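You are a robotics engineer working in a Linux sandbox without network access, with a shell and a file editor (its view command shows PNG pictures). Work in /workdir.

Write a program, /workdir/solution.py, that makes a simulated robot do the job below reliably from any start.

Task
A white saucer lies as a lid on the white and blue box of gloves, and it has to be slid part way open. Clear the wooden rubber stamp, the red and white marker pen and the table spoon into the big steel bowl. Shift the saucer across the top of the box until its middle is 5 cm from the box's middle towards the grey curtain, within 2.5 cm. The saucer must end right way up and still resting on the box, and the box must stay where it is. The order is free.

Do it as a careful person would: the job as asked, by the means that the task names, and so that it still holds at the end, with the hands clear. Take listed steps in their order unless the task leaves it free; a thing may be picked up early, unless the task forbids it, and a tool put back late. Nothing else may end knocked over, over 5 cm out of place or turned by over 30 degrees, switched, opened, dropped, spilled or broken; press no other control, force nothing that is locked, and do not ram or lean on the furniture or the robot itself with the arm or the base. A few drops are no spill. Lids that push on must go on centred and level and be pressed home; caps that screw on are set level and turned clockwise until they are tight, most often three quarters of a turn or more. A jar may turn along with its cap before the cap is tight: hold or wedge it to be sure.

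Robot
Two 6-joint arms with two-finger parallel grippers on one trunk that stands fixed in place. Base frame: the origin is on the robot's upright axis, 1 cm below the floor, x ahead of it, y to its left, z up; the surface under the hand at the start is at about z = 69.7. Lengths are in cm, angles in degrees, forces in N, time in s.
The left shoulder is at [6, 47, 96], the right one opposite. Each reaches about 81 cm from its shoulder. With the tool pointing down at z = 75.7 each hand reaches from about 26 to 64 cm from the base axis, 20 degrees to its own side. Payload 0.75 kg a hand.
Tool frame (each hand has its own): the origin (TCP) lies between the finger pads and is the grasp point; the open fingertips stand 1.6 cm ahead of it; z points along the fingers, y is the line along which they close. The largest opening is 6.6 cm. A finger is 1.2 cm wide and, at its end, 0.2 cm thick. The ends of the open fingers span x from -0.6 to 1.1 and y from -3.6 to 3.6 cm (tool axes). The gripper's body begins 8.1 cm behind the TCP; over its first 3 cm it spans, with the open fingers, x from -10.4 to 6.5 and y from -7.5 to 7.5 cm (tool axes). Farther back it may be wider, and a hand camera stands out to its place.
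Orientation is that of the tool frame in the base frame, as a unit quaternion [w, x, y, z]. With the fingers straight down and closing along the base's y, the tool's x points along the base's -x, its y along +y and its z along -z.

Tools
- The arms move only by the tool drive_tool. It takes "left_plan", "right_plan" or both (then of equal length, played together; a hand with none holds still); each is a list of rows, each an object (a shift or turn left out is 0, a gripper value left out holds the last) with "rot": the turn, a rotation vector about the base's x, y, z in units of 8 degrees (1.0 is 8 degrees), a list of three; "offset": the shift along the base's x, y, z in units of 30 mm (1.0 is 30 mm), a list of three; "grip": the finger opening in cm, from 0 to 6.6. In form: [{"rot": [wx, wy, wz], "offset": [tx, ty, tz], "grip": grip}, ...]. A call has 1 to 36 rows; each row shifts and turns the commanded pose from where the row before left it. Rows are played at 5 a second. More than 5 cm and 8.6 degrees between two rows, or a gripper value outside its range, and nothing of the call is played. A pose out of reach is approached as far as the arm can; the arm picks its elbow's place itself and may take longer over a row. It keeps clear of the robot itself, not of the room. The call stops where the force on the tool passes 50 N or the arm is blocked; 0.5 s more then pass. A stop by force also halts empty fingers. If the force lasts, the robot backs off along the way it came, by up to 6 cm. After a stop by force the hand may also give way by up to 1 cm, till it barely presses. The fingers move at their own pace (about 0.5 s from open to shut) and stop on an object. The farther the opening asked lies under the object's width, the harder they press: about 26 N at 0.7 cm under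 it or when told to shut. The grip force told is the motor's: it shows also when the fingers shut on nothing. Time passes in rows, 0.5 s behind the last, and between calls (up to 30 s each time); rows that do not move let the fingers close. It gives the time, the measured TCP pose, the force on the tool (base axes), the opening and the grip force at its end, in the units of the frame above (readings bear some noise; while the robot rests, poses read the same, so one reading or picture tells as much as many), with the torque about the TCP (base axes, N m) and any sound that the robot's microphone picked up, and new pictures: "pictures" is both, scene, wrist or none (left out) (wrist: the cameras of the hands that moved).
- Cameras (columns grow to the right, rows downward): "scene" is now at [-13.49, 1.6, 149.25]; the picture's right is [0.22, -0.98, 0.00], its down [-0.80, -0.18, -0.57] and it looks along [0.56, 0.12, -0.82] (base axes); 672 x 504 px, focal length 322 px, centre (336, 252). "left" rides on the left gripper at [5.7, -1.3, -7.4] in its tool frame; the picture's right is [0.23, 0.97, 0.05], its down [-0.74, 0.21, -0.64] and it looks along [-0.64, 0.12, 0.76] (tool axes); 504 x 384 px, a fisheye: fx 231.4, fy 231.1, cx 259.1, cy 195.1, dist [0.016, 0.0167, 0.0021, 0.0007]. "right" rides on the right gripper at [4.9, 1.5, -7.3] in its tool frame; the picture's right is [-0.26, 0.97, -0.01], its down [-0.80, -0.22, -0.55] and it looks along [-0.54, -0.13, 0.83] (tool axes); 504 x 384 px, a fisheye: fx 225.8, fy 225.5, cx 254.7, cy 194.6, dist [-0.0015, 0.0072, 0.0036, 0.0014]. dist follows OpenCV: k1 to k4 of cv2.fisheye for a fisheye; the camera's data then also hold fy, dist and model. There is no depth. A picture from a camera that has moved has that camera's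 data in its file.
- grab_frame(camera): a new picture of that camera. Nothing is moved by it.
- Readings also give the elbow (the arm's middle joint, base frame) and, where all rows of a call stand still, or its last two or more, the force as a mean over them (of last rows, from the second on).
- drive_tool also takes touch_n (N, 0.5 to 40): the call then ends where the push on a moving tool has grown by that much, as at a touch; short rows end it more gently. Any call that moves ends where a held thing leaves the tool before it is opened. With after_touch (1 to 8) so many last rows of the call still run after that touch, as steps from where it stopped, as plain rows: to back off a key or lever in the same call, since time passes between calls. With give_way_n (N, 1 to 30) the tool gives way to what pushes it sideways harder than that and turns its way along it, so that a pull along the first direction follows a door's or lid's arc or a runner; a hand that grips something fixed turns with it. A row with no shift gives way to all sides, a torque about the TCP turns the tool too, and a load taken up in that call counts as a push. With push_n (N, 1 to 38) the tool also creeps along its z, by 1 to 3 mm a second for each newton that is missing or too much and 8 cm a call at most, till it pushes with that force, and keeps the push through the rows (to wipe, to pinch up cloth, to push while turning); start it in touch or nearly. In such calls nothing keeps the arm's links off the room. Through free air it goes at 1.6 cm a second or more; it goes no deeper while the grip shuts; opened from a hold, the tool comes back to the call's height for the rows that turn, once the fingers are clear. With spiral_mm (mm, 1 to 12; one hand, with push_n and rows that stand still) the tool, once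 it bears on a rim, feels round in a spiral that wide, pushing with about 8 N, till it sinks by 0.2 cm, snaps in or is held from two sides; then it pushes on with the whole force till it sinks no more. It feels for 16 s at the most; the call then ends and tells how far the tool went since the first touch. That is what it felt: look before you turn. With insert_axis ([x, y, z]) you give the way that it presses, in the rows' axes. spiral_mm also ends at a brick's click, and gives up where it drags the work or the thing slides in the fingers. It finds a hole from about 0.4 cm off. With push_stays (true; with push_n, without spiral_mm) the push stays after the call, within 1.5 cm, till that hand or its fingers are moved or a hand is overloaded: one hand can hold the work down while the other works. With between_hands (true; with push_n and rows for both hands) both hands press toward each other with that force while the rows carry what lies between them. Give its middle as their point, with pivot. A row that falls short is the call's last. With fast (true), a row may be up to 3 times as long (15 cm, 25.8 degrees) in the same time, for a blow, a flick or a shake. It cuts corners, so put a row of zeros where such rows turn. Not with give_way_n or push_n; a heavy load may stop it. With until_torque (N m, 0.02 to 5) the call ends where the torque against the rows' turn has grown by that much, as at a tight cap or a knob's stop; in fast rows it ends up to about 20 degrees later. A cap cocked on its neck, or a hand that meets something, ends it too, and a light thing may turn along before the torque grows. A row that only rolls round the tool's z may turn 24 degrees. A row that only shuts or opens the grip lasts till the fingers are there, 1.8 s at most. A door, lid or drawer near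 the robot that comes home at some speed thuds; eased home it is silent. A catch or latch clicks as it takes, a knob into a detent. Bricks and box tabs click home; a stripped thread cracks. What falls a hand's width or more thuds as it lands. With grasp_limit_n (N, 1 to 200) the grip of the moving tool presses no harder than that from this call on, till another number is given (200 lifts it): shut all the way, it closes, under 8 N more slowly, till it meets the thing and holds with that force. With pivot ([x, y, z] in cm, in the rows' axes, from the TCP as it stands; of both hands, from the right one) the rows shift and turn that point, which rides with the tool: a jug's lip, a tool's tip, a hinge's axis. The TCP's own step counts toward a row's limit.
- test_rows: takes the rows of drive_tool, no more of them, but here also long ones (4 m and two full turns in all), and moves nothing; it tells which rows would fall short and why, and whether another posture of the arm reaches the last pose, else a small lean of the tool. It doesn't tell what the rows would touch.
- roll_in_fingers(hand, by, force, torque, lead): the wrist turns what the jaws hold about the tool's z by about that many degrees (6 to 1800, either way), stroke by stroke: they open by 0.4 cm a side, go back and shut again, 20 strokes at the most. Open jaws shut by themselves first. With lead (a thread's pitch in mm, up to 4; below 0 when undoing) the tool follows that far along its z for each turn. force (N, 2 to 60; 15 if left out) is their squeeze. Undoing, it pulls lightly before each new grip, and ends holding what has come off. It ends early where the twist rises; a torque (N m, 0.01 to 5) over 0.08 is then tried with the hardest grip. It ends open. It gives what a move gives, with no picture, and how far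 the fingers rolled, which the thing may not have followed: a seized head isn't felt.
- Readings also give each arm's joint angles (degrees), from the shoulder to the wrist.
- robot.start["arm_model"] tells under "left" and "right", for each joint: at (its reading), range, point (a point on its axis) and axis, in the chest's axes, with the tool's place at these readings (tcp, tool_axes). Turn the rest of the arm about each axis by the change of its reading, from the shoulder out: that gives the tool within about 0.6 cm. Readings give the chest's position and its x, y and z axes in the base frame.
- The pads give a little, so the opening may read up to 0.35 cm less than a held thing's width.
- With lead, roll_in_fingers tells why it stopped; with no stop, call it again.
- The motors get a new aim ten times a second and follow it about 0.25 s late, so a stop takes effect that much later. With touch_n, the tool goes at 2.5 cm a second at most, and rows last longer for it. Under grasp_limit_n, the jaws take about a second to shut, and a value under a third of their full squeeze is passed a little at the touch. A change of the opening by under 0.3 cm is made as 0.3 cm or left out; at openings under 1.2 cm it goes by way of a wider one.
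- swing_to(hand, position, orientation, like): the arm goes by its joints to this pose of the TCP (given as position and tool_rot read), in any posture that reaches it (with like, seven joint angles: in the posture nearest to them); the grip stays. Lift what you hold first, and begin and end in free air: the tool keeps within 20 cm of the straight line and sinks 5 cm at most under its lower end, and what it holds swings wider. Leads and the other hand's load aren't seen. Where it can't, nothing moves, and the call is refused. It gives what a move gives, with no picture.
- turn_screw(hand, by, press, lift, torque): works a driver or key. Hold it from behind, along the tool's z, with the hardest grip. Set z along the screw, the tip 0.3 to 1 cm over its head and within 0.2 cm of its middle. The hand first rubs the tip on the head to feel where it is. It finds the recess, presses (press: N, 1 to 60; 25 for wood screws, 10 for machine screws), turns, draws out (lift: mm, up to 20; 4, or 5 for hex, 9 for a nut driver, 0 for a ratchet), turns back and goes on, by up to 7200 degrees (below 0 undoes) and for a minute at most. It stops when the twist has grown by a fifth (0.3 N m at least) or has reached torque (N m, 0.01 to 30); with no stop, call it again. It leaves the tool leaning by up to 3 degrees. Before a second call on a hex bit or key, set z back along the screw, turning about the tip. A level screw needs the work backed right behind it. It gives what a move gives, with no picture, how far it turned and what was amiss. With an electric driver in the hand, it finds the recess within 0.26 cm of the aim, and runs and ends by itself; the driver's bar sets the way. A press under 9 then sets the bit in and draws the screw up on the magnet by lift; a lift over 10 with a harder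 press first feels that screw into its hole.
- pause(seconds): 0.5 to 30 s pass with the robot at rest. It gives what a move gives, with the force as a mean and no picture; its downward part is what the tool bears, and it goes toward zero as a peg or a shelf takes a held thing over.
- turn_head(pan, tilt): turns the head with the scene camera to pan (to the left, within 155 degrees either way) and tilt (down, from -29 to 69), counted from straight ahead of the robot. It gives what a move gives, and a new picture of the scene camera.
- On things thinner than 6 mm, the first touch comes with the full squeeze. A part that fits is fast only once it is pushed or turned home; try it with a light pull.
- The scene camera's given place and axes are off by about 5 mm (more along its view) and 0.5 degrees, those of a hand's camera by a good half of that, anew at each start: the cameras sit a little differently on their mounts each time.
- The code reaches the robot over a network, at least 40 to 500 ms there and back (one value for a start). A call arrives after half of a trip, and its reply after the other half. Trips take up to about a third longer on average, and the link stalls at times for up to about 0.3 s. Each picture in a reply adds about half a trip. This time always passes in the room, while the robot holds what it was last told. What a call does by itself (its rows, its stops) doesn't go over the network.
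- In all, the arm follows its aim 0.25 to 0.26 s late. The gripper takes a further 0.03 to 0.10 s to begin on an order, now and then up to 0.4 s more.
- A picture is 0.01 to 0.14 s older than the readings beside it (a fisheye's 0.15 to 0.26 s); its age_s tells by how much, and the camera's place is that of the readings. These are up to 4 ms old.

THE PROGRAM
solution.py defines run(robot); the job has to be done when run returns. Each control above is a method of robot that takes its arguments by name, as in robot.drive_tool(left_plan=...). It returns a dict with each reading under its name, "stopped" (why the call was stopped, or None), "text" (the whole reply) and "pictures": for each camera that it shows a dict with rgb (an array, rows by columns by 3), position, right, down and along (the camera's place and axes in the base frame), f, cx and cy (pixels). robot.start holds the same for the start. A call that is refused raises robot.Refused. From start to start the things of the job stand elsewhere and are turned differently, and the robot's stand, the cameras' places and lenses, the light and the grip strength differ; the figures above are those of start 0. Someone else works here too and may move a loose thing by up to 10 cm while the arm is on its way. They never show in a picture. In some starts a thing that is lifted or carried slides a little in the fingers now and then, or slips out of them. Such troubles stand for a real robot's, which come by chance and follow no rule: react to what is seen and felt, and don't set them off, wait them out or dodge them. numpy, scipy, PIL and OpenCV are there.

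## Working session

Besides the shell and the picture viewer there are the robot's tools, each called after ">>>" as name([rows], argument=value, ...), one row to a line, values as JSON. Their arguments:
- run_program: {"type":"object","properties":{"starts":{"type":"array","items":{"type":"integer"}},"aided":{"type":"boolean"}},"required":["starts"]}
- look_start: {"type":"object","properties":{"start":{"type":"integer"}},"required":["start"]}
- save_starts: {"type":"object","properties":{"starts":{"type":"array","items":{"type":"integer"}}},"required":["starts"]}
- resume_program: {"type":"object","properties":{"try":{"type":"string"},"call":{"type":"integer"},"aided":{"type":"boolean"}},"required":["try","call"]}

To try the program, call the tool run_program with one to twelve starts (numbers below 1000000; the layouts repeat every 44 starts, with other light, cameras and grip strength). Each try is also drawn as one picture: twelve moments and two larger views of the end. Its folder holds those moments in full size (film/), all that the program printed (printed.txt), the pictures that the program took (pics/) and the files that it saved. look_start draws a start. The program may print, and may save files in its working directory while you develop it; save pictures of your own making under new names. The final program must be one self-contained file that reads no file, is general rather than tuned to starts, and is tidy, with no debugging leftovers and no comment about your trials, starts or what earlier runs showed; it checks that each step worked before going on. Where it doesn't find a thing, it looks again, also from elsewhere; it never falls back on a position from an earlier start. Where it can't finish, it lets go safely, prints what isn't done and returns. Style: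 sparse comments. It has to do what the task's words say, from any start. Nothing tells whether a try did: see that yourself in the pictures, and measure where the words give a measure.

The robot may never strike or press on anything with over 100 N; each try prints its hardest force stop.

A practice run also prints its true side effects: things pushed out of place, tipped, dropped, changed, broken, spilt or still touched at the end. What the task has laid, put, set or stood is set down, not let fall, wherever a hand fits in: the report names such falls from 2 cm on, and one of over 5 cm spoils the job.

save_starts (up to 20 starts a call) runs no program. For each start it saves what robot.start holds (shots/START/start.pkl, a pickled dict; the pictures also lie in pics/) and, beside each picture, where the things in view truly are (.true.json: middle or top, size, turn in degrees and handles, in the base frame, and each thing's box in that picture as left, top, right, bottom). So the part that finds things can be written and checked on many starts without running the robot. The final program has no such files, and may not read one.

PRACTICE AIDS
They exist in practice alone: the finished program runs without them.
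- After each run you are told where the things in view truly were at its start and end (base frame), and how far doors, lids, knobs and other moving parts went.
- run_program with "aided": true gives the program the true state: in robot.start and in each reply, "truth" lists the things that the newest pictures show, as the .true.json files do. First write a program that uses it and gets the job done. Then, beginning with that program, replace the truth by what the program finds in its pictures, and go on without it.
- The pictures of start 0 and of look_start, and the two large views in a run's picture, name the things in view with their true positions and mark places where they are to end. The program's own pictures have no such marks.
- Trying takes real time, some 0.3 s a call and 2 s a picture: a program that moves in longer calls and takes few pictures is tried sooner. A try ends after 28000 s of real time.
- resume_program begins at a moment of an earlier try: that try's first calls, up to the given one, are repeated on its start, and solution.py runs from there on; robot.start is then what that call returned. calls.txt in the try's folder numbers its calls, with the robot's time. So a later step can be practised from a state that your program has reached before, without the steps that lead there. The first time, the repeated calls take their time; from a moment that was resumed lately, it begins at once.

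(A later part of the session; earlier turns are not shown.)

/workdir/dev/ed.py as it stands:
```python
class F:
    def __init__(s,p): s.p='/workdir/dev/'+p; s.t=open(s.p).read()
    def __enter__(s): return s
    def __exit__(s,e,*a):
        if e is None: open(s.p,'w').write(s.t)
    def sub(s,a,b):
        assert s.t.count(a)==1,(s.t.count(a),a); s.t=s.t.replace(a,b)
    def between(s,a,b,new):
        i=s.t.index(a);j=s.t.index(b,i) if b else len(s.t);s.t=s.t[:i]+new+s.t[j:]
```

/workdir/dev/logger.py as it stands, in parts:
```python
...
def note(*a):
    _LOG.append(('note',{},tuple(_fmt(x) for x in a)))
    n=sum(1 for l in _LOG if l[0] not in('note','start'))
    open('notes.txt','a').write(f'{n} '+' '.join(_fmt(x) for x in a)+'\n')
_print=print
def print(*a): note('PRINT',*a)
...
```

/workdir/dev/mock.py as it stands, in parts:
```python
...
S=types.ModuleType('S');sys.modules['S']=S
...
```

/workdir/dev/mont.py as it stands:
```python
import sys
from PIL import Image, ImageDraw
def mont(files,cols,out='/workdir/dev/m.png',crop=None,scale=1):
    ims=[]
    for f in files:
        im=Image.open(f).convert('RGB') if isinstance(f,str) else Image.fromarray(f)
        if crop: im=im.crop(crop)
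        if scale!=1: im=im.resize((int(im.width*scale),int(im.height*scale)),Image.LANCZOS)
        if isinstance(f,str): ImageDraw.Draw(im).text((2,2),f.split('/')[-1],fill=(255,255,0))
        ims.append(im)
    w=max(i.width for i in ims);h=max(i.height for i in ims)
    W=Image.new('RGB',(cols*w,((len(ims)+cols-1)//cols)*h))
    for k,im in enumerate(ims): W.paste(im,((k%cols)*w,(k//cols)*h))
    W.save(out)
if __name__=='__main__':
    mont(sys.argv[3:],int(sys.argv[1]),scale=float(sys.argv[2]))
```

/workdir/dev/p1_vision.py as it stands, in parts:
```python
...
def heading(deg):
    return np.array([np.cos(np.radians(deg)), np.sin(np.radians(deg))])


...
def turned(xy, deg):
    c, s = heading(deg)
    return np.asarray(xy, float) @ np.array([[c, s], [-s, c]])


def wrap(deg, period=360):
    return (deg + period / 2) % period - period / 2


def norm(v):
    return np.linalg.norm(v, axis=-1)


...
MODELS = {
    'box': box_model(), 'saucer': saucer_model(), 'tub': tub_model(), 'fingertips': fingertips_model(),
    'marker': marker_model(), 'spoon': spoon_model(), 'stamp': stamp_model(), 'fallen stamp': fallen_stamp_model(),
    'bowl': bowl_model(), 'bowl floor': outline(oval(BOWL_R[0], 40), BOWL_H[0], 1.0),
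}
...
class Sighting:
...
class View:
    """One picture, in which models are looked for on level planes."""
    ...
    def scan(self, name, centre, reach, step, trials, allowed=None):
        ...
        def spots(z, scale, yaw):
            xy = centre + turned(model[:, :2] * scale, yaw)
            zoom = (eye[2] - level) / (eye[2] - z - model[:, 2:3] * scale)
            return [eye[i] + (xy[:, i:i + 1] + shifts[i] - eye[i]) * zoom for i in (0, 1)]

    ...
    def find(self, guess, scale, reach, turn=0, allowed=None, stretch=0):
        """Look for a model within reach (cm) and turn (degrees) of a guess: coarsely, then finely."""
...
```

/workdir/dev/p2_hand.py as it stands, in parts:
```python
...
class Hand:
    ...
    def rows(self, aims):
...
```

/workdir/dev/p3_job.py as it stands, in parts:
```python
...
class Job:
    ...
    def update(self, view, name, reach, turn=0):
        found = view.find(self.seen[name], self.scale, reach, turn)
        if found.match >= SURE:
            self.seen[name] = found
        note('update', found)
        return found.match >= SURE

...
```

View /workdir/dev/m.png

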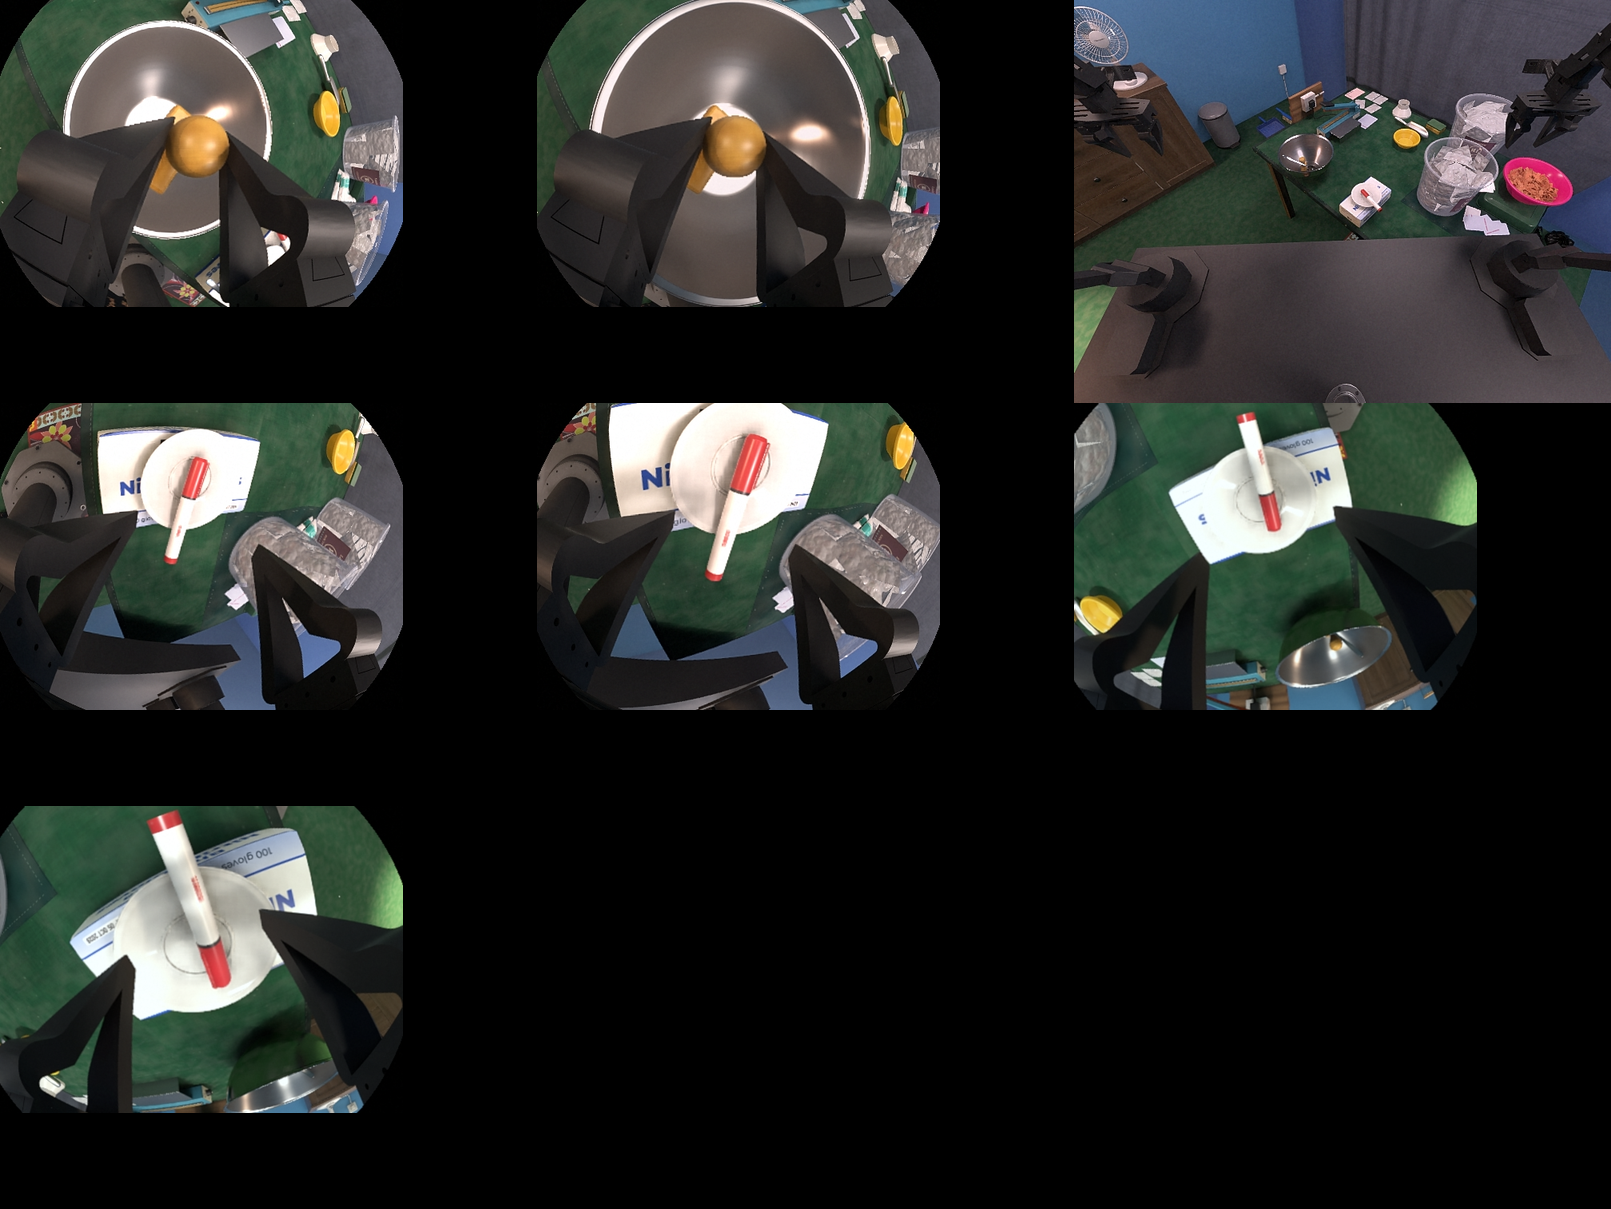

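```bash
cd /workdir/runs; grep -h ' relay \[' 02[6-8]_*/notes.txt | grep -v box | wc -l; grep ' relay \[' 02[5-8]_*/notes.txt | sed 's/notes.txt//' | tr -s ' ' | cut -c1-120; grep 'push plan' 02[1-8]_*/notes.txt | sed 's/notes.txt//' | tr -s ' ' | cut -c1-120 | tail -32; grep -h -A1 ' down ' 02[1-8]_*/notes.txt | grep ' grip ' | awk '{printf "%s ", $3}'; cat ../dev/t31.py ../dev/mock.py
```

```text
60
026_start26/:33 relay [29.5 -2.63 79.24 -9.11 1.6 -0.98] 0.41 5.52
026_start26/:97 relay [29.55 1.07 75.31 82.79 -5.69 -8.22] 1.81 3.91
026_start26/:118 relay [28.85 0.1 74.89 83.54 -1.33 -2.35] 1.59 4.16
026_start66/:33 relay [ 34.18 -79.66 82.14 -160.06 -20.82 -7.95] 0.18 5.63
026_start66/:60 relay [ 32.57 -77.75 82.24 177.42 -21.93 0.98] 0.55 5.10
026_start66/:89 relay [ 30.96 -75.83 82.3 -141.82 -17.3 -13.63] 1.07 5.16
026_start66/:120 relay [ 36.98 -83.01 82.19 -138.91 -17.19 -14.75] 1.10 4.49
026_start66/:151 relay [ 31.35 -76.3 82.2 -152.94 -19.74 -9.93] 0.62 5.03
026_start66/:183 relay [ 37.44 -83.56 82.22 -140.12 -16.82 -13.53] 1.19 4.43
026_start66/:215 relay [ 31.19 -76.1 82.26 -161.19 -21.36 -7.07] 0.60 5.13
026_start66/:256 relay [ 31.39 -76.34 78.21 -140.35 -22.68 5.85] 0.57 5.25
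026_start66/:259 relay [ 30.84 -75.69 78.13 -140.22 -22.03 5.58] 0.56 5.72
026_start66/:262 relay [ 30.9 -75.76 78.1 -140.15 -22.73 6.69] 0.55 5.78
026_start66/:265 relay [ 30.84 -75.69 78.13 -140.22 -22.03 5.58] 0.56 5.72
026_start66/:268 relay [ 30.84 -75.69 78.13 -140.22 -22.03 5.58] 0.56 5.72
026_start66/:271 relay [ 30.84 -75.69 78.13 -140.22 -22.03 5.58] 0.56 5.72
026_start66/:274 relay [ 30.9 -75.76 78.1 -140.15 -22.73 6.69] 0.55 5.78
026_start66/:277 relay [ 30.84 -75.69 78.13 -140.22 -22.03 5.58] 0.56 5.72
026_start66/:280 relay [ 30.88 -75.74 77.93 -140.62 -21.23 6.27] 0.55 5.55
026_start66/:283 relay [ 30.84 -75.69 78.13 -140.22 -22.03 5.58] 0.56 5.72
026_start66/:286 relay [ 30.9 -75.76 78.1 -140.15 -22.73 6.69] 0.55 5.78
026_start66/:289 relay [ 30.9 -75.76 78.1 -140.15 -22.73 6.69] 0.55 5.78
026_start66/:292 relay [ 30.84 -75.69 78.13 -140.22 -22.03 5.58] 0.56 5.72
026_start66/:295 relay [ 30.88 -75.74 77.93 -140.62 -21.23 6.27] 0.55 5.55
026_start66/:298 relay [ 31.13 -76.03 78.04 -139.95 -22.27 6.46] 0.54 5.44
026_start66/:301 relay [ 30.9 -75.76 78.1 -140.15 -22.73 6.69] 0.55 5.78
026_start66/:304 relay [ 30.9 -75.76 78.1 -140.15 -22.73 6.69] 0.55 5.78
026_start66/:307 relay [ 30.84 -75.69 78.13 -140.22 -22.03 5.58] 0.56 5.72
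026_start66/:310 relay [ 30.9 -75.76 78.1 -140.15 -22.73 6.69] 0.55 5.78
026_start66/:313 relay [ 30.84 -75.69 78.13 -140.22 -22.03 5.58] 0.56 5.72
026_start66/:316 relay [ 30.84 -75.69 78.13 -140.22 -22.03 5.58] 0.56 5.72
026_start66/:319 relay [ 30.9 -75.76 78.1 -140.15 -22.73 6.69] 0.55 5.78
026_start66/:322 relay [ 30.9 -75.76 78.1 -140.15 -22.73 6.69] 0.55 5.78
026_start66/:325 relay [ 30.84 -75.69 78.13 -140.22 -22.03 5.58] 0.56 5.72
026_start66/:328 relay [ 30.88 -75.74 77.93 -140.62 -21.23 6.27] 0.55 5.55
026_start66/:331 relay [ 30.84 -75.69 78.13 -140.22 -22.03 5.58] 0.56 5.72
026_start66/:334 relay [ 30.9 -75.76 78.1 -140.15 -22.73 6.69] 0.55 5.78
026_start66/:337 relay [ 30.84 -75.69 78.13 -140.22 -22.03 5.58] 0.56 5.72
026_start66/:340 relay [ 30.88 -75.74 77.93 -140.62 -21.23 6.27] 0.55 5.55
026_start66/:343 relay [ 30.84 -75.69 78.13 -140.22 -22.03 5.58] 0.56 5.72
026_start66/:346 relay [ 30.9 -75.76 78.1 -140.15 -22.73 6.69] 0.55 5.78
026_start66/:349 relay [ 30.84 -75.69 78.13 -140.22 -22.03 5.58] 0.56 5.72
026_start66/:352 relay [ 30.9 -75.76 78.1 -140.15 -22.73 6.69] 0.55 5.78
026_start66/:355 relay [ 31.04 -75.92 77.89 -139.53 -21.79 6.8 ] 0.55 5.45
026_start66/:358 relay [ 30.88 -75.74 77.93 -140.62 -21.23 6.27] 0.55 5.55
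026_start66/:399 relay [ 29.69 -74.32 78.55 43.24 -0.18 2.4 ] 1.23 4.88
027_start29/:35 relay [ 29.55 -1.44 80.77 -142.34 -0.35 0.07] 1.74 5.19
027_start29/:103 relay [28.27 -1.84 76.32 84.52 0.33 -3.44] 1.63 5.19
027_start65/:126 box relay [38.68 -2.68 73.04 45.32 1.33 -4.12] <saucer 41.4,-11.4 z72.9 y0 s0.66 m0.79> <saucer 41.5,-1
028_start109/:78 relay [ 25.75 -12.01 76.9 85.53 1.12 -22.57] 16.86 2.79
028_start109/:99 relay [ 50.31 0.85 78.25 103.35 -4.21 -31.83] 27.84 2.63
028_start109/:120 relay [ 31. -16.45 77.47 71.84 -5.65 -25.11] 41.53 2.86
028_start109/:141 relay [ 43.95 9.31 78.23 87.99 -11.47 -29.51] 40.50 1.90
028_start47/:38 relay [28.33 -3.49 73.56 46.81 1.24 4.73] 1.49 4.24
028_start47/:108 relay [ 27.28 -4.22 70.81 136.62 9.35 -29.56] 3.80 5.31
028_start47/:184 relay [ 29.43 -6.06 70.37 -90.48 -3.63 -0.71] 4.80 4.00
028_start57/:37 relay [28.13 -2.2 73.52 20.51 -0.13 0.11] 1.32 3.73
028_start57/:105 relay [28.98 -1.37 71.74 50.33 -5.95 -1.71] 8.99 2.93
028_start57/:186 relay [ 27.77 -3.66 70.63 84.06 1.74 -10.3 ] 11.35 2.48
028_start70/:37 relay [27.75 -0.65 79.22 95.52 -0.72 1.65] 0.94 4.80
028_start70/:102 relay [28.85 1.03 75.3 85.09 -4.92 -4.92] 1.99 4.00
021_start100/:238 push plan right [148.55 7.95 0. ] 0.00 [ 5.07 -0.37]
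021_start101/:238 push plan right [54.27 -7.99 0.01] 0.00 [ 4.95 -0.39]
021_start105/:139 push plan right [-125.72 5.16 -0.03] 0.25 [ 4.79 -0.12]
021_start135/:250 push plan right [128.81 12.52 -1.28] 0.78 [ 5.26 -0.03]
021_start136/:220 push plan right [-177.66 11.6 0.78] 0.14 [ 5.31 -0.44]
021_start139/:193 push plan right [-107.36 8.02 0.01] 0.00 [ 4.92 -0.31]
021_start141/:198 push plan right [-107.36 8.02 0.01] 0.00 [ 4.93 -0.12]
021_start147/:240 push plan right [164.44 13.14 0.61] 0.21 [ 5.06 -0.19]
021_start151/:207 push plan right [120.26 10.67 -0.72] 0.34 [ 5.24 -0.25]
021_start88/:136 push plan right [28.9 -7.95 0.01] 0.00 [5. 0.07]
022_start135/:257 push plan right [174.75 13.66 -1.83] 1.35 [6.08 0.23]
022_start147/:306 push plan right [108.2 15.06 1.12] 0.45 [ 4.96 -0.51]
022_start46/:251 push plan right [-107.36 8.02 0.01] 0.00 [ 5.23 -0.21]
022_start48/:211 push plan right [179.11 13.1 1.04] 0.27 [ 5.6 -0.32]
022_start50/:241 push plan right [-141.65 13.04 -0.9 ] 0.70 [5.07 0.05]
022_start60/:241 push plan right [-153.92 14.31 1.34] 0.44 [ 5.22 -0.4 ]
026_start26/:245 push plan right [24.49 -7.94 -0.01] 0.00 [5.58 3.31]
026_start66/:417 push plan right [24.49 -7.94 -0.01] 0.00 [ 3.27 -3.68]
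027_start25/:140 push plan right [-107.36 8.02 0.01] 0.00 [4.92 0.3 ]
027_start29/:226 push plan right [-107.36 8.02 0.01] 0.00 [4.76 0.24]
027_start65/:184 push plan right [-107.36 8.02 0.01] 0.00 [ 3.56 -3.65]
027_start66/:148 push plan right [24.49 -7.94 -0.01] 0.00 [ 3.17 -3.88]
028_start110/:145 push plan right [24.49 -7.94 -0.01] 0.00 [ 3.44 -4.26]
028_start153/:256 push plan right [-107.36 8.02 0.01] 0.00 [ 2.51 -3.29]
028_start154/:207 push plan right [24.49 -7.94 -0.01] 0.00 [ 3.06 -3.82]
028_start47/:279 push plan right [161.17 13.16 -1.69] 1.18 [ 5.39 -0.02]
028_start52/:139 push plan right [-107.36 8.02 0.01] 0.00 [ 5.19 -0.29]
028_start57/:248 push plan right [53.17 -8.05 0.01] 0.00 [ 4.83 -0.75]
028_start70/:205 push plan right [72.58 -7.5 -0.19] 0.03 [ 5.32 -0.82]
028_start70/:232 push plan right [-38.26 8.04 -10.76] 11.63 [ 1.06 -1.15]
1.78 1.44 0.74 0.14 1.85 1.49 0.76 0.15 1.87 0.77 1.62 1.52 0.86 0.79 1.61 1.61 1.61 0.87 1.66 1.64 0.88 1.62 1.60 0.88 1.66 1.62 0.83 0.86 1.56 1.43 0.78 1.82 0.86 1.52 0.76 1.58 1.58 0.83 1.61 0.92 1.61 1.58 0.59 1.45 0.66 1.66 1.61 1.61 2.01 1.85 1.73 1.70 1.73 1.76 1.67 1.91 1.58 2.02 1.43 1.52 0.75 1.65 1.65 1.65 1.85 1.49 0.77 0.67 1.95 1.83 1.54 0.14 1.61 1.63 from mock import *
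from multiprocessing import Pool
from dataclasses import replace
def one(a):
    j=true_job(*a);o=[f'== {a[0]}'];S.note=lambda *x:o.append('   '+' '.join(map(str,x))[:150])
    for name in ('stamp','marker','spoon','marker'):
        if name in j.released: continue
        for _ in range(2):
            j.reluctance={j.left:0,j.right:5*_};t=time.process_time()
            try: h,c=j.plan_grasp(name)
            except S.Trouble as e: o.append(str(e));break
            t=time.process_time()-t
            th=j.seen.pop(name);j.model_load(h,th,c,j.grasp_pose(th,c))
            if h is j.placer:
                g,cost=j.bowl_spot(h,name);f=h.shortfall(g);g2=g+f*S.UP;P=S.placed(g2,h.load[:,:3])
                o.append(f"{name} bowl {g[:2]-j.seen['bowl'].xy} z {g[2]-j.table:.1f} {g[3:]} cost {cost:.1f} fall {f:.1f} tilt {j.tilting(h,g[None])[0]:.1f} over {h.overreach(g2)[0]:.1f} stretch {h.arm(g2)[0]:.1f} rim {j.rim_room(g2[None])[0]:.1f} crowd {j.crowding(h,g2[None])[0]:.1f} roll {h.roll(g):.0f} mid {P[:,2].mean()-j.table:.1f} t{t:.0f}")
                j.released[name]=np.c_[S.placed(g,h.load[:,:3])-[*j.seen['bowl'].xy,0],h.load[:,3]];break
            g,cost=min([j.table_spot(h)]+([j.box_spot(h,c)] if name=='marker' else []),key=lambda p:p[1]);P=S.placed(g,h.load[:,:3]);o.append(f'{name} table {g} cost {cost:.1f} edge {j.table_room(P[:,:2]).min():.1f} t{t:.0f}')
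            g0=j.grasp_pose(th,c);dy=g[3]-g0[3]
            j.seen[name]=replace(th,xy=g[:2]+S.turned(th.xy-g0[:2],dy),z=j.box_top if j.on_box(g[:2]) else j.table,yaw=th.yaw+dy)
    return '\n'.join(o)
if __name__=='__main__':
    with Pool(4) as P: print(*P.map(one,[(21,None,(43.5,-43),-11),(22,(76.5,-63.5),(45,-107),-23),(29,None,(66,-47),-22),(25,None,(68,-28),-11.5)]),sep='\n')
import pickle,json,os,sys,numpy as np,types,time
S=types.ModuleType('S');sys.modules['S']=S
exec(''.join(open(f'/workdir/dev/{p}').read() for p in('p1_vision.py','p2_hand.py','p3_job.py')),S.__dict__)
S.note=lambda *a:None
np.set_printoptions(precision=1,suppress=True,linewidth=200)
def shot(s):
    d=pickle.load(open(f'/workdir/shots/{s}/start.pkl','rb'));T={}
    for c in('scene','left','right'):
        for t in json.load(open(f'/workdir/shots/{s}/pics/000_{c}.true.json'))['things']: T.setdefault(t['name'],t)
    return d,T
def job(d,pic=None):
    r=types.SimpleNamespace(start=d);j=S.Job(r)
    j.face=lambda pan:S.View(pic or d['pictures']['scene'])
    return j
def fmt(a): return f'<{a.model} {a.xy[0]:.1f},{a.xy[1]:.1f} y{a.yaw:.0f} m{a.match:.2f}>'
def true_job(s,bowl=None,tub=None,edge=-40):
    d,T=shot(s);j=job(d);b=T['box of nitrile gloves'];j.table=b['foot_top_z'][0];j.scale=b['size'][0]/20.5
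    G=S.Sighting;xy=lambda n,k='centre':np.array(T[n][k][:2])
    j.origin,j.facing,j.table_edge=xy('box of nitrile gloves'),b['yaw'],edge
    j.seen={'box':G('box',j.origin,j.table,b['yaw']),'saucer':G('saucer',xy('saucer'),j.box_top),'bowl':G('bowl',np.array(bowl) if bowl else xy('mixing bowl','top'),j.table),
      'tub':G('tub',np.array(tub),j.table),'stamp':G('stamp',xy('rubber stamp'),j.box_top+.6*j.scale,T['rubber stamp']['yaw']),
      'marker':G('marker',xy('marker pen'),j.box_top,T['marker pen']['yaw']),'spoon':G('spoon',xy('spoon'),j.box_top,T['spoon']['yaw'])}
    return j
```

```bash
cd /workdir/dev; cat > t40.py <<'E'
# list the situations in which a rod rests propped up outside the bowl
import pickle,glob,numpy as np
out=[]
for p in sorted(glob.glob('/workdir/runs/0*/log.pkl')):
    try: L=pickle.load(open(p,'rb'))
    except Exception as e: continue
    n=0;rd=L[0][2];T={};seen={}
    for name,k,r in L:
        if name=='note': continue
        if name!='start': n+=1
        if 'left_position' in r: rd=r
        now={t['name']:t for t in r.get('truth',[])};T.update(now)
        if not r.get('pictures') or 'box of nitrile gloves' not in T: continue
        b=T['box of nitrile gloves'];bw=T.get('steel mixing bowl',{}).get('centre') or T.get('mixing bowl',{}).get('top')
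        for nm in('marker pen','spoon'):
            t=now.get(nm)
            if not t or bw is None: continue
            c=np.array(t['centre']);f,tp=t['foot_top_z']
            held=any(rd[s+'_opening']<3 and np.linalg.norm(c-rd[s+'_position'])<10 for s in('left','right'))
            if held or np.linalg.norm(c[:2]-bw[:2])<10 or tp-f<3.5: continue
            key=(nm,*np.round(c/2))
            seen.setdefault(key,[]).append(n)
            if len(seen[key])<=12:
                for cam,pic in r['pictures'].items(): out.append(dict(run=p.split('/')[-2],n=n,cam=cam,pic=pic,name=nm,T=dict(T),rd={k:v for k,v in rd.items() if k not in('pictures','truth')},bowl=bw))
            if len(seen[key])==1:
                s=b['size'][0]/20.5;a=np.radians(-b['yaw']);d=c[:2]-b['centre'][:2];loc=[d[0]*np.cos(a)-d[1]*np.sin(a),d[0]*np.sin(a)+d[1]*np.cos(a)]
                print(p.split('/')[-2],n,nm,'loc',np.round(np.array(loc)/s,1),'z',round(c[2]-b['foot_top_z'][0],1),'foot/top',round(f-b['foot_top_z'][0],1),round(tp-b['foot_top_z'][0],1),'yaw',t['yaw']-b['yaw'],'tilt',t['tilt'])
pickle.dump(out,open('propped.pkl','wb'));print(len(out))
E
python3 t40.py; grep -l DROP ../runs/*/notes.txt | wc -l; for f in ../runs/0[12]*/notes.txt; do grep -q DROP $f || { n=$(grep -c 'left the tool' $f); [ $n -gt 0 ] && echo -n "$(basename $(dirname $f)):$n:$(tail -1 $f | cut -d' ' -f3-4) "; }; done; ls ../runs/0[12]*/notes.txt | wc -l
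```

```text
6
012_start12:2:not cleared: 014_start45:1:Not done: 014_start47:1:Done. 017_start88:2:Done. 021_start136:1:Done. 026_start26:1:Done. 027_start29:1:Done. 028_start153:3:Not done: 028_start154:2:Done. 028_start47:1:Done. 80Traceback (most recent call last):
  File "/workdir/dev/t40.py", line 7, in <module>
    n=0;rd=L[0][2];T={};seen={}
           ~~~~^^^
IndexError: tuple index out of range
```

```bash
cd /workdir/dev; sed -i 's/    n=0;rd=L\[0\]\[2\];T={};seen={}/    if len(L[0])<3: continue\n    n=0;rd=L[0][2];T={};seen={}/' t40.py; python3 t40.py 2>&1 | tail -40
```

```text
005_start0 68 spoon loc [-2.5 10.6] z 0.6 foot/top -1.6 2.7 yaw -13.0 tilt 171
009_start3 212 spoon loc [-7.8 -9.2] z 4.8 foot/top -0.9 10.5 yaw -83.0 tilt 32
009_start3 284 spoon loc [ -7.  -11.3] z 4.3 foot/top -1.2 9.8 yaw -99.0 tilt 32
011_start10 128 spoon loc [-11.6   1. ] z 5.3 foot/top -0.4 10.9 yaw -40.0 tilt 28
014_start44 109 spoon loc [-10.7   7.6] z 4.8 foot/top -0.5 10.1 yaw -58.0 tilt 30
015_start47 296 spoon loc [-9.4 -6.2] z 5.9 foot/top -0.9 12.6 yaw -80.0 tilt 41
015_start47 325 spoon loc [-7.4 -6.8] z 5.6 foot/top -0.8 12.0 yaw -104.0 tilt 38
015_start47 355 spoon loc [-5.2 -8.4] z 4.8 foot/top -1.0 10.7 yaw -129.0 tilt 33
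028_start109 168 spoon loc [-9.2 -5.5] z 6.4 foot/top -0.9 13.6 yaw -91.0 tilt 44
028_start153 137 marker pen loc [-1.2 -3.3] z 8.3 foot/top 6.3 10.4 yaw 74.0 tilt 36
89
```

```bash
cd /workdir/dev; cat > t41.py <<'E'
from mock import *
from multiprocessing import Pool
from mont import mont
D=pickle.load(open('propped.pkl','rb'))
def propped(rows,pitch):
    x,z=S.turned(rows[:,[0,2]]-[0,0.8],pitch).T
    return np.c_[x,rows[:,1],z+9*abs(S.heading(pitch)[1]),rows[:,3:]]
for p in(-35,35): S.MODELS[f'spoon{p}']=propped(S.MODELS['spoon'],p)
def one(d):
    if d['name']!='spoon': return None
    T=d['T'];b=T['box of nitrile gloves'];s=b['size'][0]/20.5;t=T['spoon'];v=S.View(d['pic']);c=np.array(t['centre'])
    dist=np.linalg.norm(v.position-c)
    if d['cam']!='scene' and (dist>38): return None
    o=f"{d['run']} {d['n']} {d['cam'][0]} d{dist:.0f} t{t['tilt']}"
    for m,z in(('spoon',b['foot_top_z'][0]),('spoon',b['foot_top_z'][1]),('spoon-35',b['foot_top_z'][0]),('spoon35',b['foot_top_z'][0])):
        f=v.find(S.Sighting(m,c[:2],z),s,5,180)
        o+=f" | {np.linalg.norm(f.xy-c[:2]):.1f} y{S.wrap(f.yaw-t['yaw']):4.0f} {f.score:.2f} {f.match:.2f}"
    return o,d['pic']['rgb'],d['cam']
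with Pool(4) as P: R=[r for r in P.map(one,D) if r]
print(*[r[0] for r in R],sep='\n')
H=[r[1] for r in R if r[2]!='scene'];mont(H[::max(1,len(H)//12)][:12],4,scale=0.75)
E
python3 t41.py
```

```text
Still running in the background as job /tmp/bash_jobs.1000/8fb3c2cb214a (pid 9884).
```

View /workdir/dev/m.png

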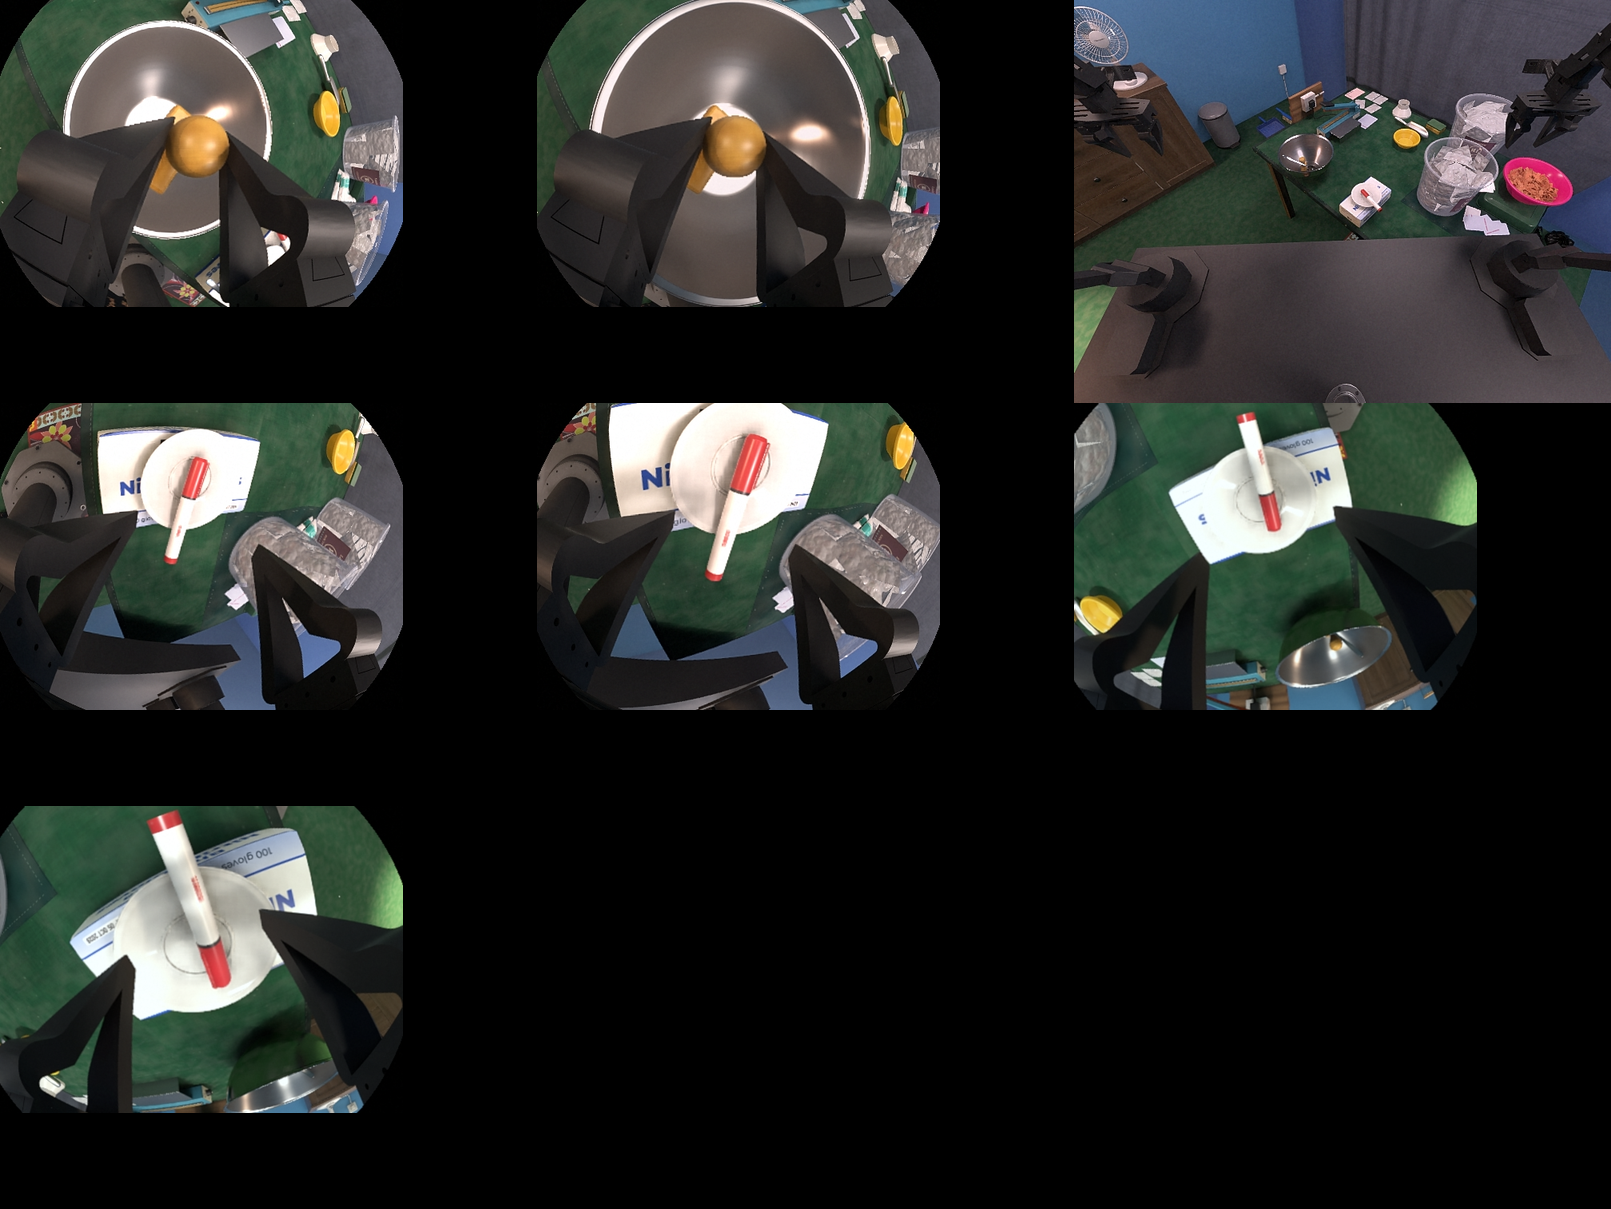

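```bash
top -bn1 | head -14; free -g | head -2; cat /tmp/bash_jobs.1000/8fb3c2cb214a/stderr | tail -5; kill -- -$(cat /tmp/bash_jobs.1000/8fb3c2cb214a/pid)
```

```text
top - 11:24:23 up 14:55,  0 users,  load average: 0.00, 0.08, 0.23
Tasks: 93 total, 1 running, 92 sleep, 0 d-sleep, 0 stopped, 0 zombie
%Cpu(s):  2.4 us,  0.0 sy,  0.0 ni, 97.6 id,  0.0 wa,  0.0 hi,  0.0 si,  0.0 st 
MiB Mem :   3983.7 total,   3537.0 free,    526.9 used,     87.4 buff/cache     
MiB Swap:      0.0 total,      0.0 free,      0.0 used.   3456.8 avail Mem 

  PID USER      PR  NI    VIRT    RES    SHR S  %CPU  %MEM     TIME+ COMMAND
  444 root      20   0   41484  23440   3472 S   5.0   0.6   3:13.09 python3.13
    1 root      10 -10   66744  14104  10100 S   0.0   0.3   2:47.87 process_a+
    2 root      20   0       0      0      0 S   0.0   0.0   0:00.02 kthreadd
    3 root      20   0       0      0      0 S   0.0   0.0   0:00.00 pool_work+
    4 root       0 -20       0      0      0 I   0.0   0.0   0:00.00 kworker/R+
    5 root       0 -20       0      0      0 I   0.0   0.0   0:00.00 kworker/R+
    6 root       0 -20       0      0      0 I   0.0   0.0   0:00.00 kworker/R+
               total        used        free      shared  buff/cache   available
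Mem:               3           0           3           0           0           3
```

```bash
cd /workdir/dev; python3 - <<'E'
from ed import F
with F('p1_vision.py') as f:
    f.sub("zoom = (eye[2] - level) / (eye[2] - z - model[:, 2:3] * scale)","zoom = (eye[2] - level) / (eye[2] - z - model[:, 2:3] * scale).clip(3)")
E
sed -i "s/    if d\['cam'\]!='scene' and (dist>38): return None/    if d['cam']!='scene' and (dist>38 or v.position[2]<c[2]+8): return None/" t41.py; timeout 300 python3 t41.py
```

```text
005_start0 68 s d93 t171 | 0.4 y   0 0.83 0.81 | 3.9 y   0 0.79 0.78 | 0.5 y   6 0.77 0.76 | 3.7 y  -6 0.70 0.69
005_start0 71 l d24 t171 | 1.0 y  -4 0.61 0.60 | 4.5 y  12 0.57 0.56 | 0.9 y  -1 0.53 0.51 | 2.8 y-179 0.52 0.51
005_start0 75 l d15 t171 | 2.2 y 164 0.55 0.54 | 4.7 y 179 0.51 0.50 | 4.5 y   2 0.54 0.55 | 4.4 y 157 0.54 0.53
009_start3 212 s d97 t32 | 2.8 y -26 0.67 0.66 | 2.8 y -31 0.60 0.59 | 1.5 y   4 0.64 0.63 | 6.4 y-100 0.40 0.39
009_start3 214 r d15 t32 | 1.6 y   4 0.64 0.65 | 0.4 y-180 0.53 0.55 | 0.8 y  -4 0.69 0.68 | 0.5 y 167 0.52 0.51
009_start3 216 r d16 t32 | 1.1 y -14 0.67 0.65 | 4.8 y  88 0.44 0.43 | 1.0 y  -2 0.65 0.63 | 6.1 y -15 0.53 0.52
009_start3 230 s d97 t31 | 2.7 y -27 0.69 0.67 | 2.8 y -28 0.62 0.60 | 1.2 y   3 0.68 0.67 | 1.7 y -64 0.59 0.58
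009_start3 232 r d15 t31 | 1.8 y   4 0.64 0.69 | 5.9 y-103 0.49 0.48 | 0.8 y  -4 0.69 0.72 | 5.0 y 174 0.50 0.49
009_start3 234 r d16 t31 | 0.9 y  -9 0.68 0.66 | 0.6 y  -8 0.59 0.61 | 1.3 y  -2 0.76 0.75 | 2.8 y -17 0.59 0.67
009_start3 250 s d98 t29 | 2.3 y -27 0.68 0.67 | 3.1 y -27 0.65 0.64 | 1.8 y   5 0.64 0.62 | 4.7 y-122 0.53 0.52
009_start3 252 r d15 t29 | 0.7 y -10 0.57 0.56 | 3.9 y 175 0.50 0.49 | 1.5 y  -2 0.72 0.71 | 1.8 y-178 0.56 0.55
009_start3 284 s d99 t32 | 2.1 y -24 0.64 0.63 | 3.9 y -84 0.54 0.53 | 3.7 y 139 0.54 0.53 | 5.8 y -91 0.48 0.48
009_start3 289 s d99 t31 | 2.1 y -24 0.61 0.60 | 3.8 y -84 0.52 0.51 | 2.4 y  11 0.63 0.61 | 6.0 y -86 0.45 0.44
009_start3 291 r d15 t31 | 1.4 y  -4 0.55 0.58 | 1.7 y -11 0.55 0.70 | 1.3 y   1 0.64 0.67 | 6.5 y -99 0.37 0.36
009_start3 293 r d15 t31 | 0.6 y  -2 0.66 0.69 | 0.7 y  -2 0.61 0.72 | 1.0 y  -3 0.72 0.71 | 1.1 y  -4 0.61 0.73
009_start3 295 r d15 t31 | 0.3 y  -5 0.65 0.66 | 1.0 y  -5 0.56 0.62 | 1.3 y  -1 0.72 0.72 | 1.7 y -10 0.60 0.71
009_start3 301 s d99 t28 | 2.3 y -24 0.75 0.73 | 3.2 y -24 0.66 0.64 | 1.9 y   4 0.58 0.57 | 4.1 y -79 0.59 0.58
009_start3 304 r d14 t28 | 2.9 y-177 0.53 0.53 | 0.8 y   2 0.53 0.70 | 0.3 y  -2 0.61 0.70 | 2.1 y 172 0.53 0.54
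009_start3 322 s d99 t28 | 2.3 y -23 0.74 0.73 | 3.2 y -25 0.65 0.64 | 2.1 y  11 0.68 0.66 | 4.2 y -80 0.42 0.41
009_start3 326 r d23 t28 | 5.3 y  84 0.33 0.33 | 4.4 y  48 0.35 0.40 | 4.8 y -95 0.36 0.42 | 6.0 y  96 0.40 0.39
009_start3 337 s d99 t28 | 2.2 y -24 0.75 0.73 | 3.1 y -24 0.65 0.64 | 2.2 y  11 0.68 0.67 | 5.9 y -94 0.48 0.47
009_start3 340 r d28 t28 | 5.7 y  -2 0.36 0.41 | 5.4 y  -4 0.35 0.26 | 4.7 y 144 0.33 0.22 | 4.3 y  -1 0.34 0.30
011_start10 128 s d82 t28 | 2.3 y   5 0.56 0.55 | 1.3 y   8 0.66 0.65 | 4.5 y  18 0.54 0.53 | 0.9 y  -4 0.65 0.64
011_start10 130 r d31 t28 | 5.2 y-139 0.44 0.55 | 2.7 y  16 0.50 0.61 | 2.9 y  84 0.34 0.33 | 3.0 y -39 0.55 0.54
011_start10 132 r d24 t28 | 2.7 y -45 0.42 0.45 | 1.9 y   0 0.50 0.68 | 1.6 y -36 0.43 0.49 | 5.4 y -82 0.60 0.59
011_start10 135 l d17 t28 | 2.1 y   9 0.59 0.59 | 2.4 y  12 0.56 0.55 | 0.7 y  19 0.54 0.56 | 1.0 y   0 0.64 0.63
011_start10 137 l d25 t28 | 1.3 y   5 0.64 0.63 | 0.4 y   5 0.75 0.74 | 0.7 y  11 0.58 0.57 | 0.6 y  -1 0.78 0.76
011_start10 139 l d16 t28 | 1.1 y   3 0.62 0.61 | 1.5 y   6 0.66 0.65 | 2.8 y   8 0.56 0.55 | 1.3 y   1 0.78 0.76
011_start10 141 l d15 t28 | 1.3 y   6 0.62 0.61 | 2.6 y   5 0.69 0.68 | 1.5 y  12 0.59 0.58 | 1.1 y   0 0.75 0.74
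014_start44 109 s d85 t30 | 3.9 y  12 0.68 0.66 | 0.4 y  12 0.65 0.64 | 2.8 y  20 0.68 0.66 | 4.0 y-129 0.70 0.68
014_start44 111 l d18 t30 | 2.5 y  -1 0.54 0.53 | 1.1 y  -2 0.54 0.53 | 0.4 y   4 0.50 0.49 | 0.0 y  -8 0.63 0.61
014_start44 132 l d28 t30 | 5.0 y  84 0.42 0.41 | 5.7 y  86 0.29 0.29 | 5.9 y -82 0.40 0.39 | 6.7 y  94 0.39 0.38
014_start44 146 s d85 t30 | 4.2 y  11 0.68 0.67 | 0.2 y  10 0.65 0.64 | 2.8 y  20 0.67 0.66 | 0.4 y   1 0.61 0.60
014_start44 148 l d17 t30 | 2.1 y -10 0.62 0.60 | 0.8 y  -7 0.64 0.63 | 1.5 y  -7 0.45 0.45 | 0.3 y -10 0.71 0.70
014_start44 151 r d29 t30 | 4.4 y -29 0.39 0.38 | 2.1 y -21 0.34 0.33 | 4.0 y -99 0.45 0.44 | 1.6 y  99 0.28 0.28
014_start44 154 s d85 t30 | 4.0 y  12 0.69 0.68 | 0.5 y  12 0.66 0.65 | 2.8 y  20 0.69 0.68 | 3.8 y-128 0.67 0.66
014_start44 156 l d17 t30 | 3.0 y  -9 0.56 0.55 | 0.8 y  -9 0.59 0.58 | 0.6 y -11 0.43 0.42 | 0.2 y  -8 0.66 0.65
014_start44 158 l d26 t30 | 0.9 y -22 0.60 0.58 | 2.9 y -21 0.52 0.51 | 3.7 y -40 0.52 0.51 | 1.7 y  -6 0.59 0.58
014_start44 160 l d21 t30 | 5.9 y-118 0.53 0.52 | 2.0 y -32 0.38 0.38 | 3.8 y-112 0.48 0.48 | 4.1 y  76 0.68 0.67
015_start47 296 s d94 t41 | 3.8 y -38 0.63 0.62 | 3.5 y -39 0.61 0.60 | 0.6 y  -6 0.65 0.64 | 4.0 y-118 0.54 0.53
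015_start47 298 r d29 t41 | 1.2 y -19 0.63 0.62 | 1.3 y -19 0.61 0.60 | 1.0 y  -7 0.72 0.71 | 2.7 y -20 0.53 0.52
015_start47 300 r d33 t41 | 1.9 y -12 0.51 0.50 | 3.8 y  -3 0.44 0.43 | 5.2 y  -2 0.49 0.48 | 1.8 y-178 0.47 0.46
015_start47 302 r d29 t41 | 3.5 y-158 0.37 0.39 | 1.3 y-173 0.38 0.39 | 1.2 y   2 0.44 0.50 | 1.3 y-179 0.44 0.54
015_start47 304 r d29 t41 | 7.9 y-103 0.29 0.00 | 7.9 y-103 0.29 0.00 | 7.9 y-103 0.29 0.00 | 7.9 y-103 0.29 0.00
015_start47 312 s d94 t41 | 3.8 y -37 0.61 0.60 | 3.5 y -38 0.59 0.58 | 0.6 y  -6 0.64 0.63 | 4.0 y-118 0.55 0.54
015_start47 314 r d29 t41 | 0.7 y -19 0.66 0.65 | 3.4 y -13 0.55 0.54 | 0.9 y  -8 0.69 0.67 | 2.5 y -18 0.51 0.50
015_start47 316 r d17 t41 | 6.6 y 156 0.56 0.55 | 2.8 y -28 0.58 0.59 | 0.5 y  -5 0.62 0.64 | 4.4 y -28 0.58 0.57
015_start47 318 r d12 t41 | 2.6 y -21 0.64 0.66 | 5.0 y 162 0.52 0.51 | 0.7 y  -8 0.67 0.70 | 3.2 y  14 0.43 0.42
015_start47 325 s d96 t38 | 3.1 y -30 0.69 0.67 | 2.1 y -31 0.63 0.62 | 2.8 y 133 0.66 0.65 | 2.4 y -63 0.54 0.53
015_start47 328 r d17 t38 | 1.5 y-176 0.51 0.50 | 2.6 y   8 0.40 0.41 | 0.6 y  -3 0.70 0.69 | 0.8 y 177 0.52 0.51
015_start47 355 s d98 t33 | 2.1 y -21 0.78 0.77 | 3.1 y -21 0.73 0.72 | 1.4 y   2 0.76 0.75 | 6.7 y -61 0.57 0.56
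015_start47 357 r d31 t33 | 0.8 y -10 0.71 0.69 | 1.3 y -10 0.59 0.58 | 1.8 y   0 0.74 0.72 | 3.0 y -23 0.68 0.66
015_start47 359 r d36 t33 | 7.0 y-134 0.46 0.45 | 4.1 y -97 0.38 0.37 | 2.4 y   1 0.44 0.43 | 1.1 y-111 0.42 0.41
015_start47 361 r d31 t33 | 2.3 y 176 0.50 0.51 | 2.6 y -10 0.46 0.60 | 1.0 y   3 0.59 0.58 | 0.6 y-179 0.49 0.48
015_start47 363 r d28 t33 | 7.9 y -53 0.29 0.00 | 7.9 y -53 0.29 0.00 | 7.9 y -53 0.29 0.00 | 7.9 y -53 0.29 0.00
015_start47 371 r d23 t33 | 6.8 y 107 0.39 0.36 | 4.6 y 122 0.36 0.27 | 5.3 y -54 0.39 0.45 | 5.2 y 117 0.43 0.56
015_start47 373 r d18 t33 | 4.6 y -52 0.55 0.68 | 5.6 y -49 0.51 0.74 | 5.1 y -63 0.53 0.61 | 5.9 y -43 0.56 0.80
015_start47 376 s d98 t33 | 2.1 y -21 0.79 0.77 | 3.1 y -21 0.75 0.73 | 1.4 y   2 0.77 0.76 | 5.5 y -63 0.51 0.50
015_start47 378 r d31 t33 | 0.8 y -10 0.71 0.70 | 1.4 y -10 0.61 0.59 | 1.8 y   1 0.72 0.70 | 3.1 y -23 0.70 0.69
015_start47 380 r d36 t33 | 6.8 y-132 0.44 0.43 | 4.5 y -93 0.37 0.36 | 5.9 y  80 0.39 0.38 | 5.7 y -88 0.44 0.43
028_start109 168 s d81 t44 | 3.0 y -18 0.57 0.56 | 1.8 y -16 0.64 0.63 | 2.4 y 107 0.65 0.63 | 3.8 y -19 0.66 0.65
028_start109 170 l d27 t44 | 5.7 y 132 0.34 0.33 | 6.0 y-174 0.32 0.31 | 4.6 y 131 0.24 0.23 | 6.2 y 177 0.37 0.36
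028_start109 172 l d24 t44 | 6.8 y  10 0.40 0.39 | 5.8 y-164 0.48 0.47 | 6.1 y  15 0.45 0.44 | 6.0 y   1 0.36 0.36
028_start109 203 s d81 t44 | 3.2 y -18 0.56 0.55 | 1.7 y -17 0.64 0.63 | 2.4 y 107 0.65 0.64 | 2.0 y -79 0.61 0.60
028_start109 205 r d26 t44 | 2.4 y  -6 0.56 0.55 | 5.4 y-175 0.44 0.43 | 1.0 y  -2 0.67 0.66 | 2.5 y-175 0.51 0.50
028_start109 207 r d27 t44 | 0.5 y   3 0.54 0.71 | 7.1 y  -2 0.52 0.57 | 5.7 y  -8 0.55 0.57 | 3.1 y   5 0.53 0.62
028_start109 209 r d31 t44 | 1.7 y   7 0.60 0.59 | 6.0 y  -7 0.46 0.48 | 5.9 y-106 0.56 0.55 | 2.1 y  13 0.65 0.64
028_start109 211 r d34 t44 | 4.5 y -14 0.35 0.18 | 4.6 y-137 0.40 0.42 | 1.1 y-167 0.33 0.16 | 3.9 y-159 0.37 0.33
028_start109 214 l d32 t44 | 6.0 y -72 0.36 0.27 | 6.1 y 151 0.34 0.20 | 3.7 y 133 0.35 0.18 | 5.5 y 126 0.33 0.21
```

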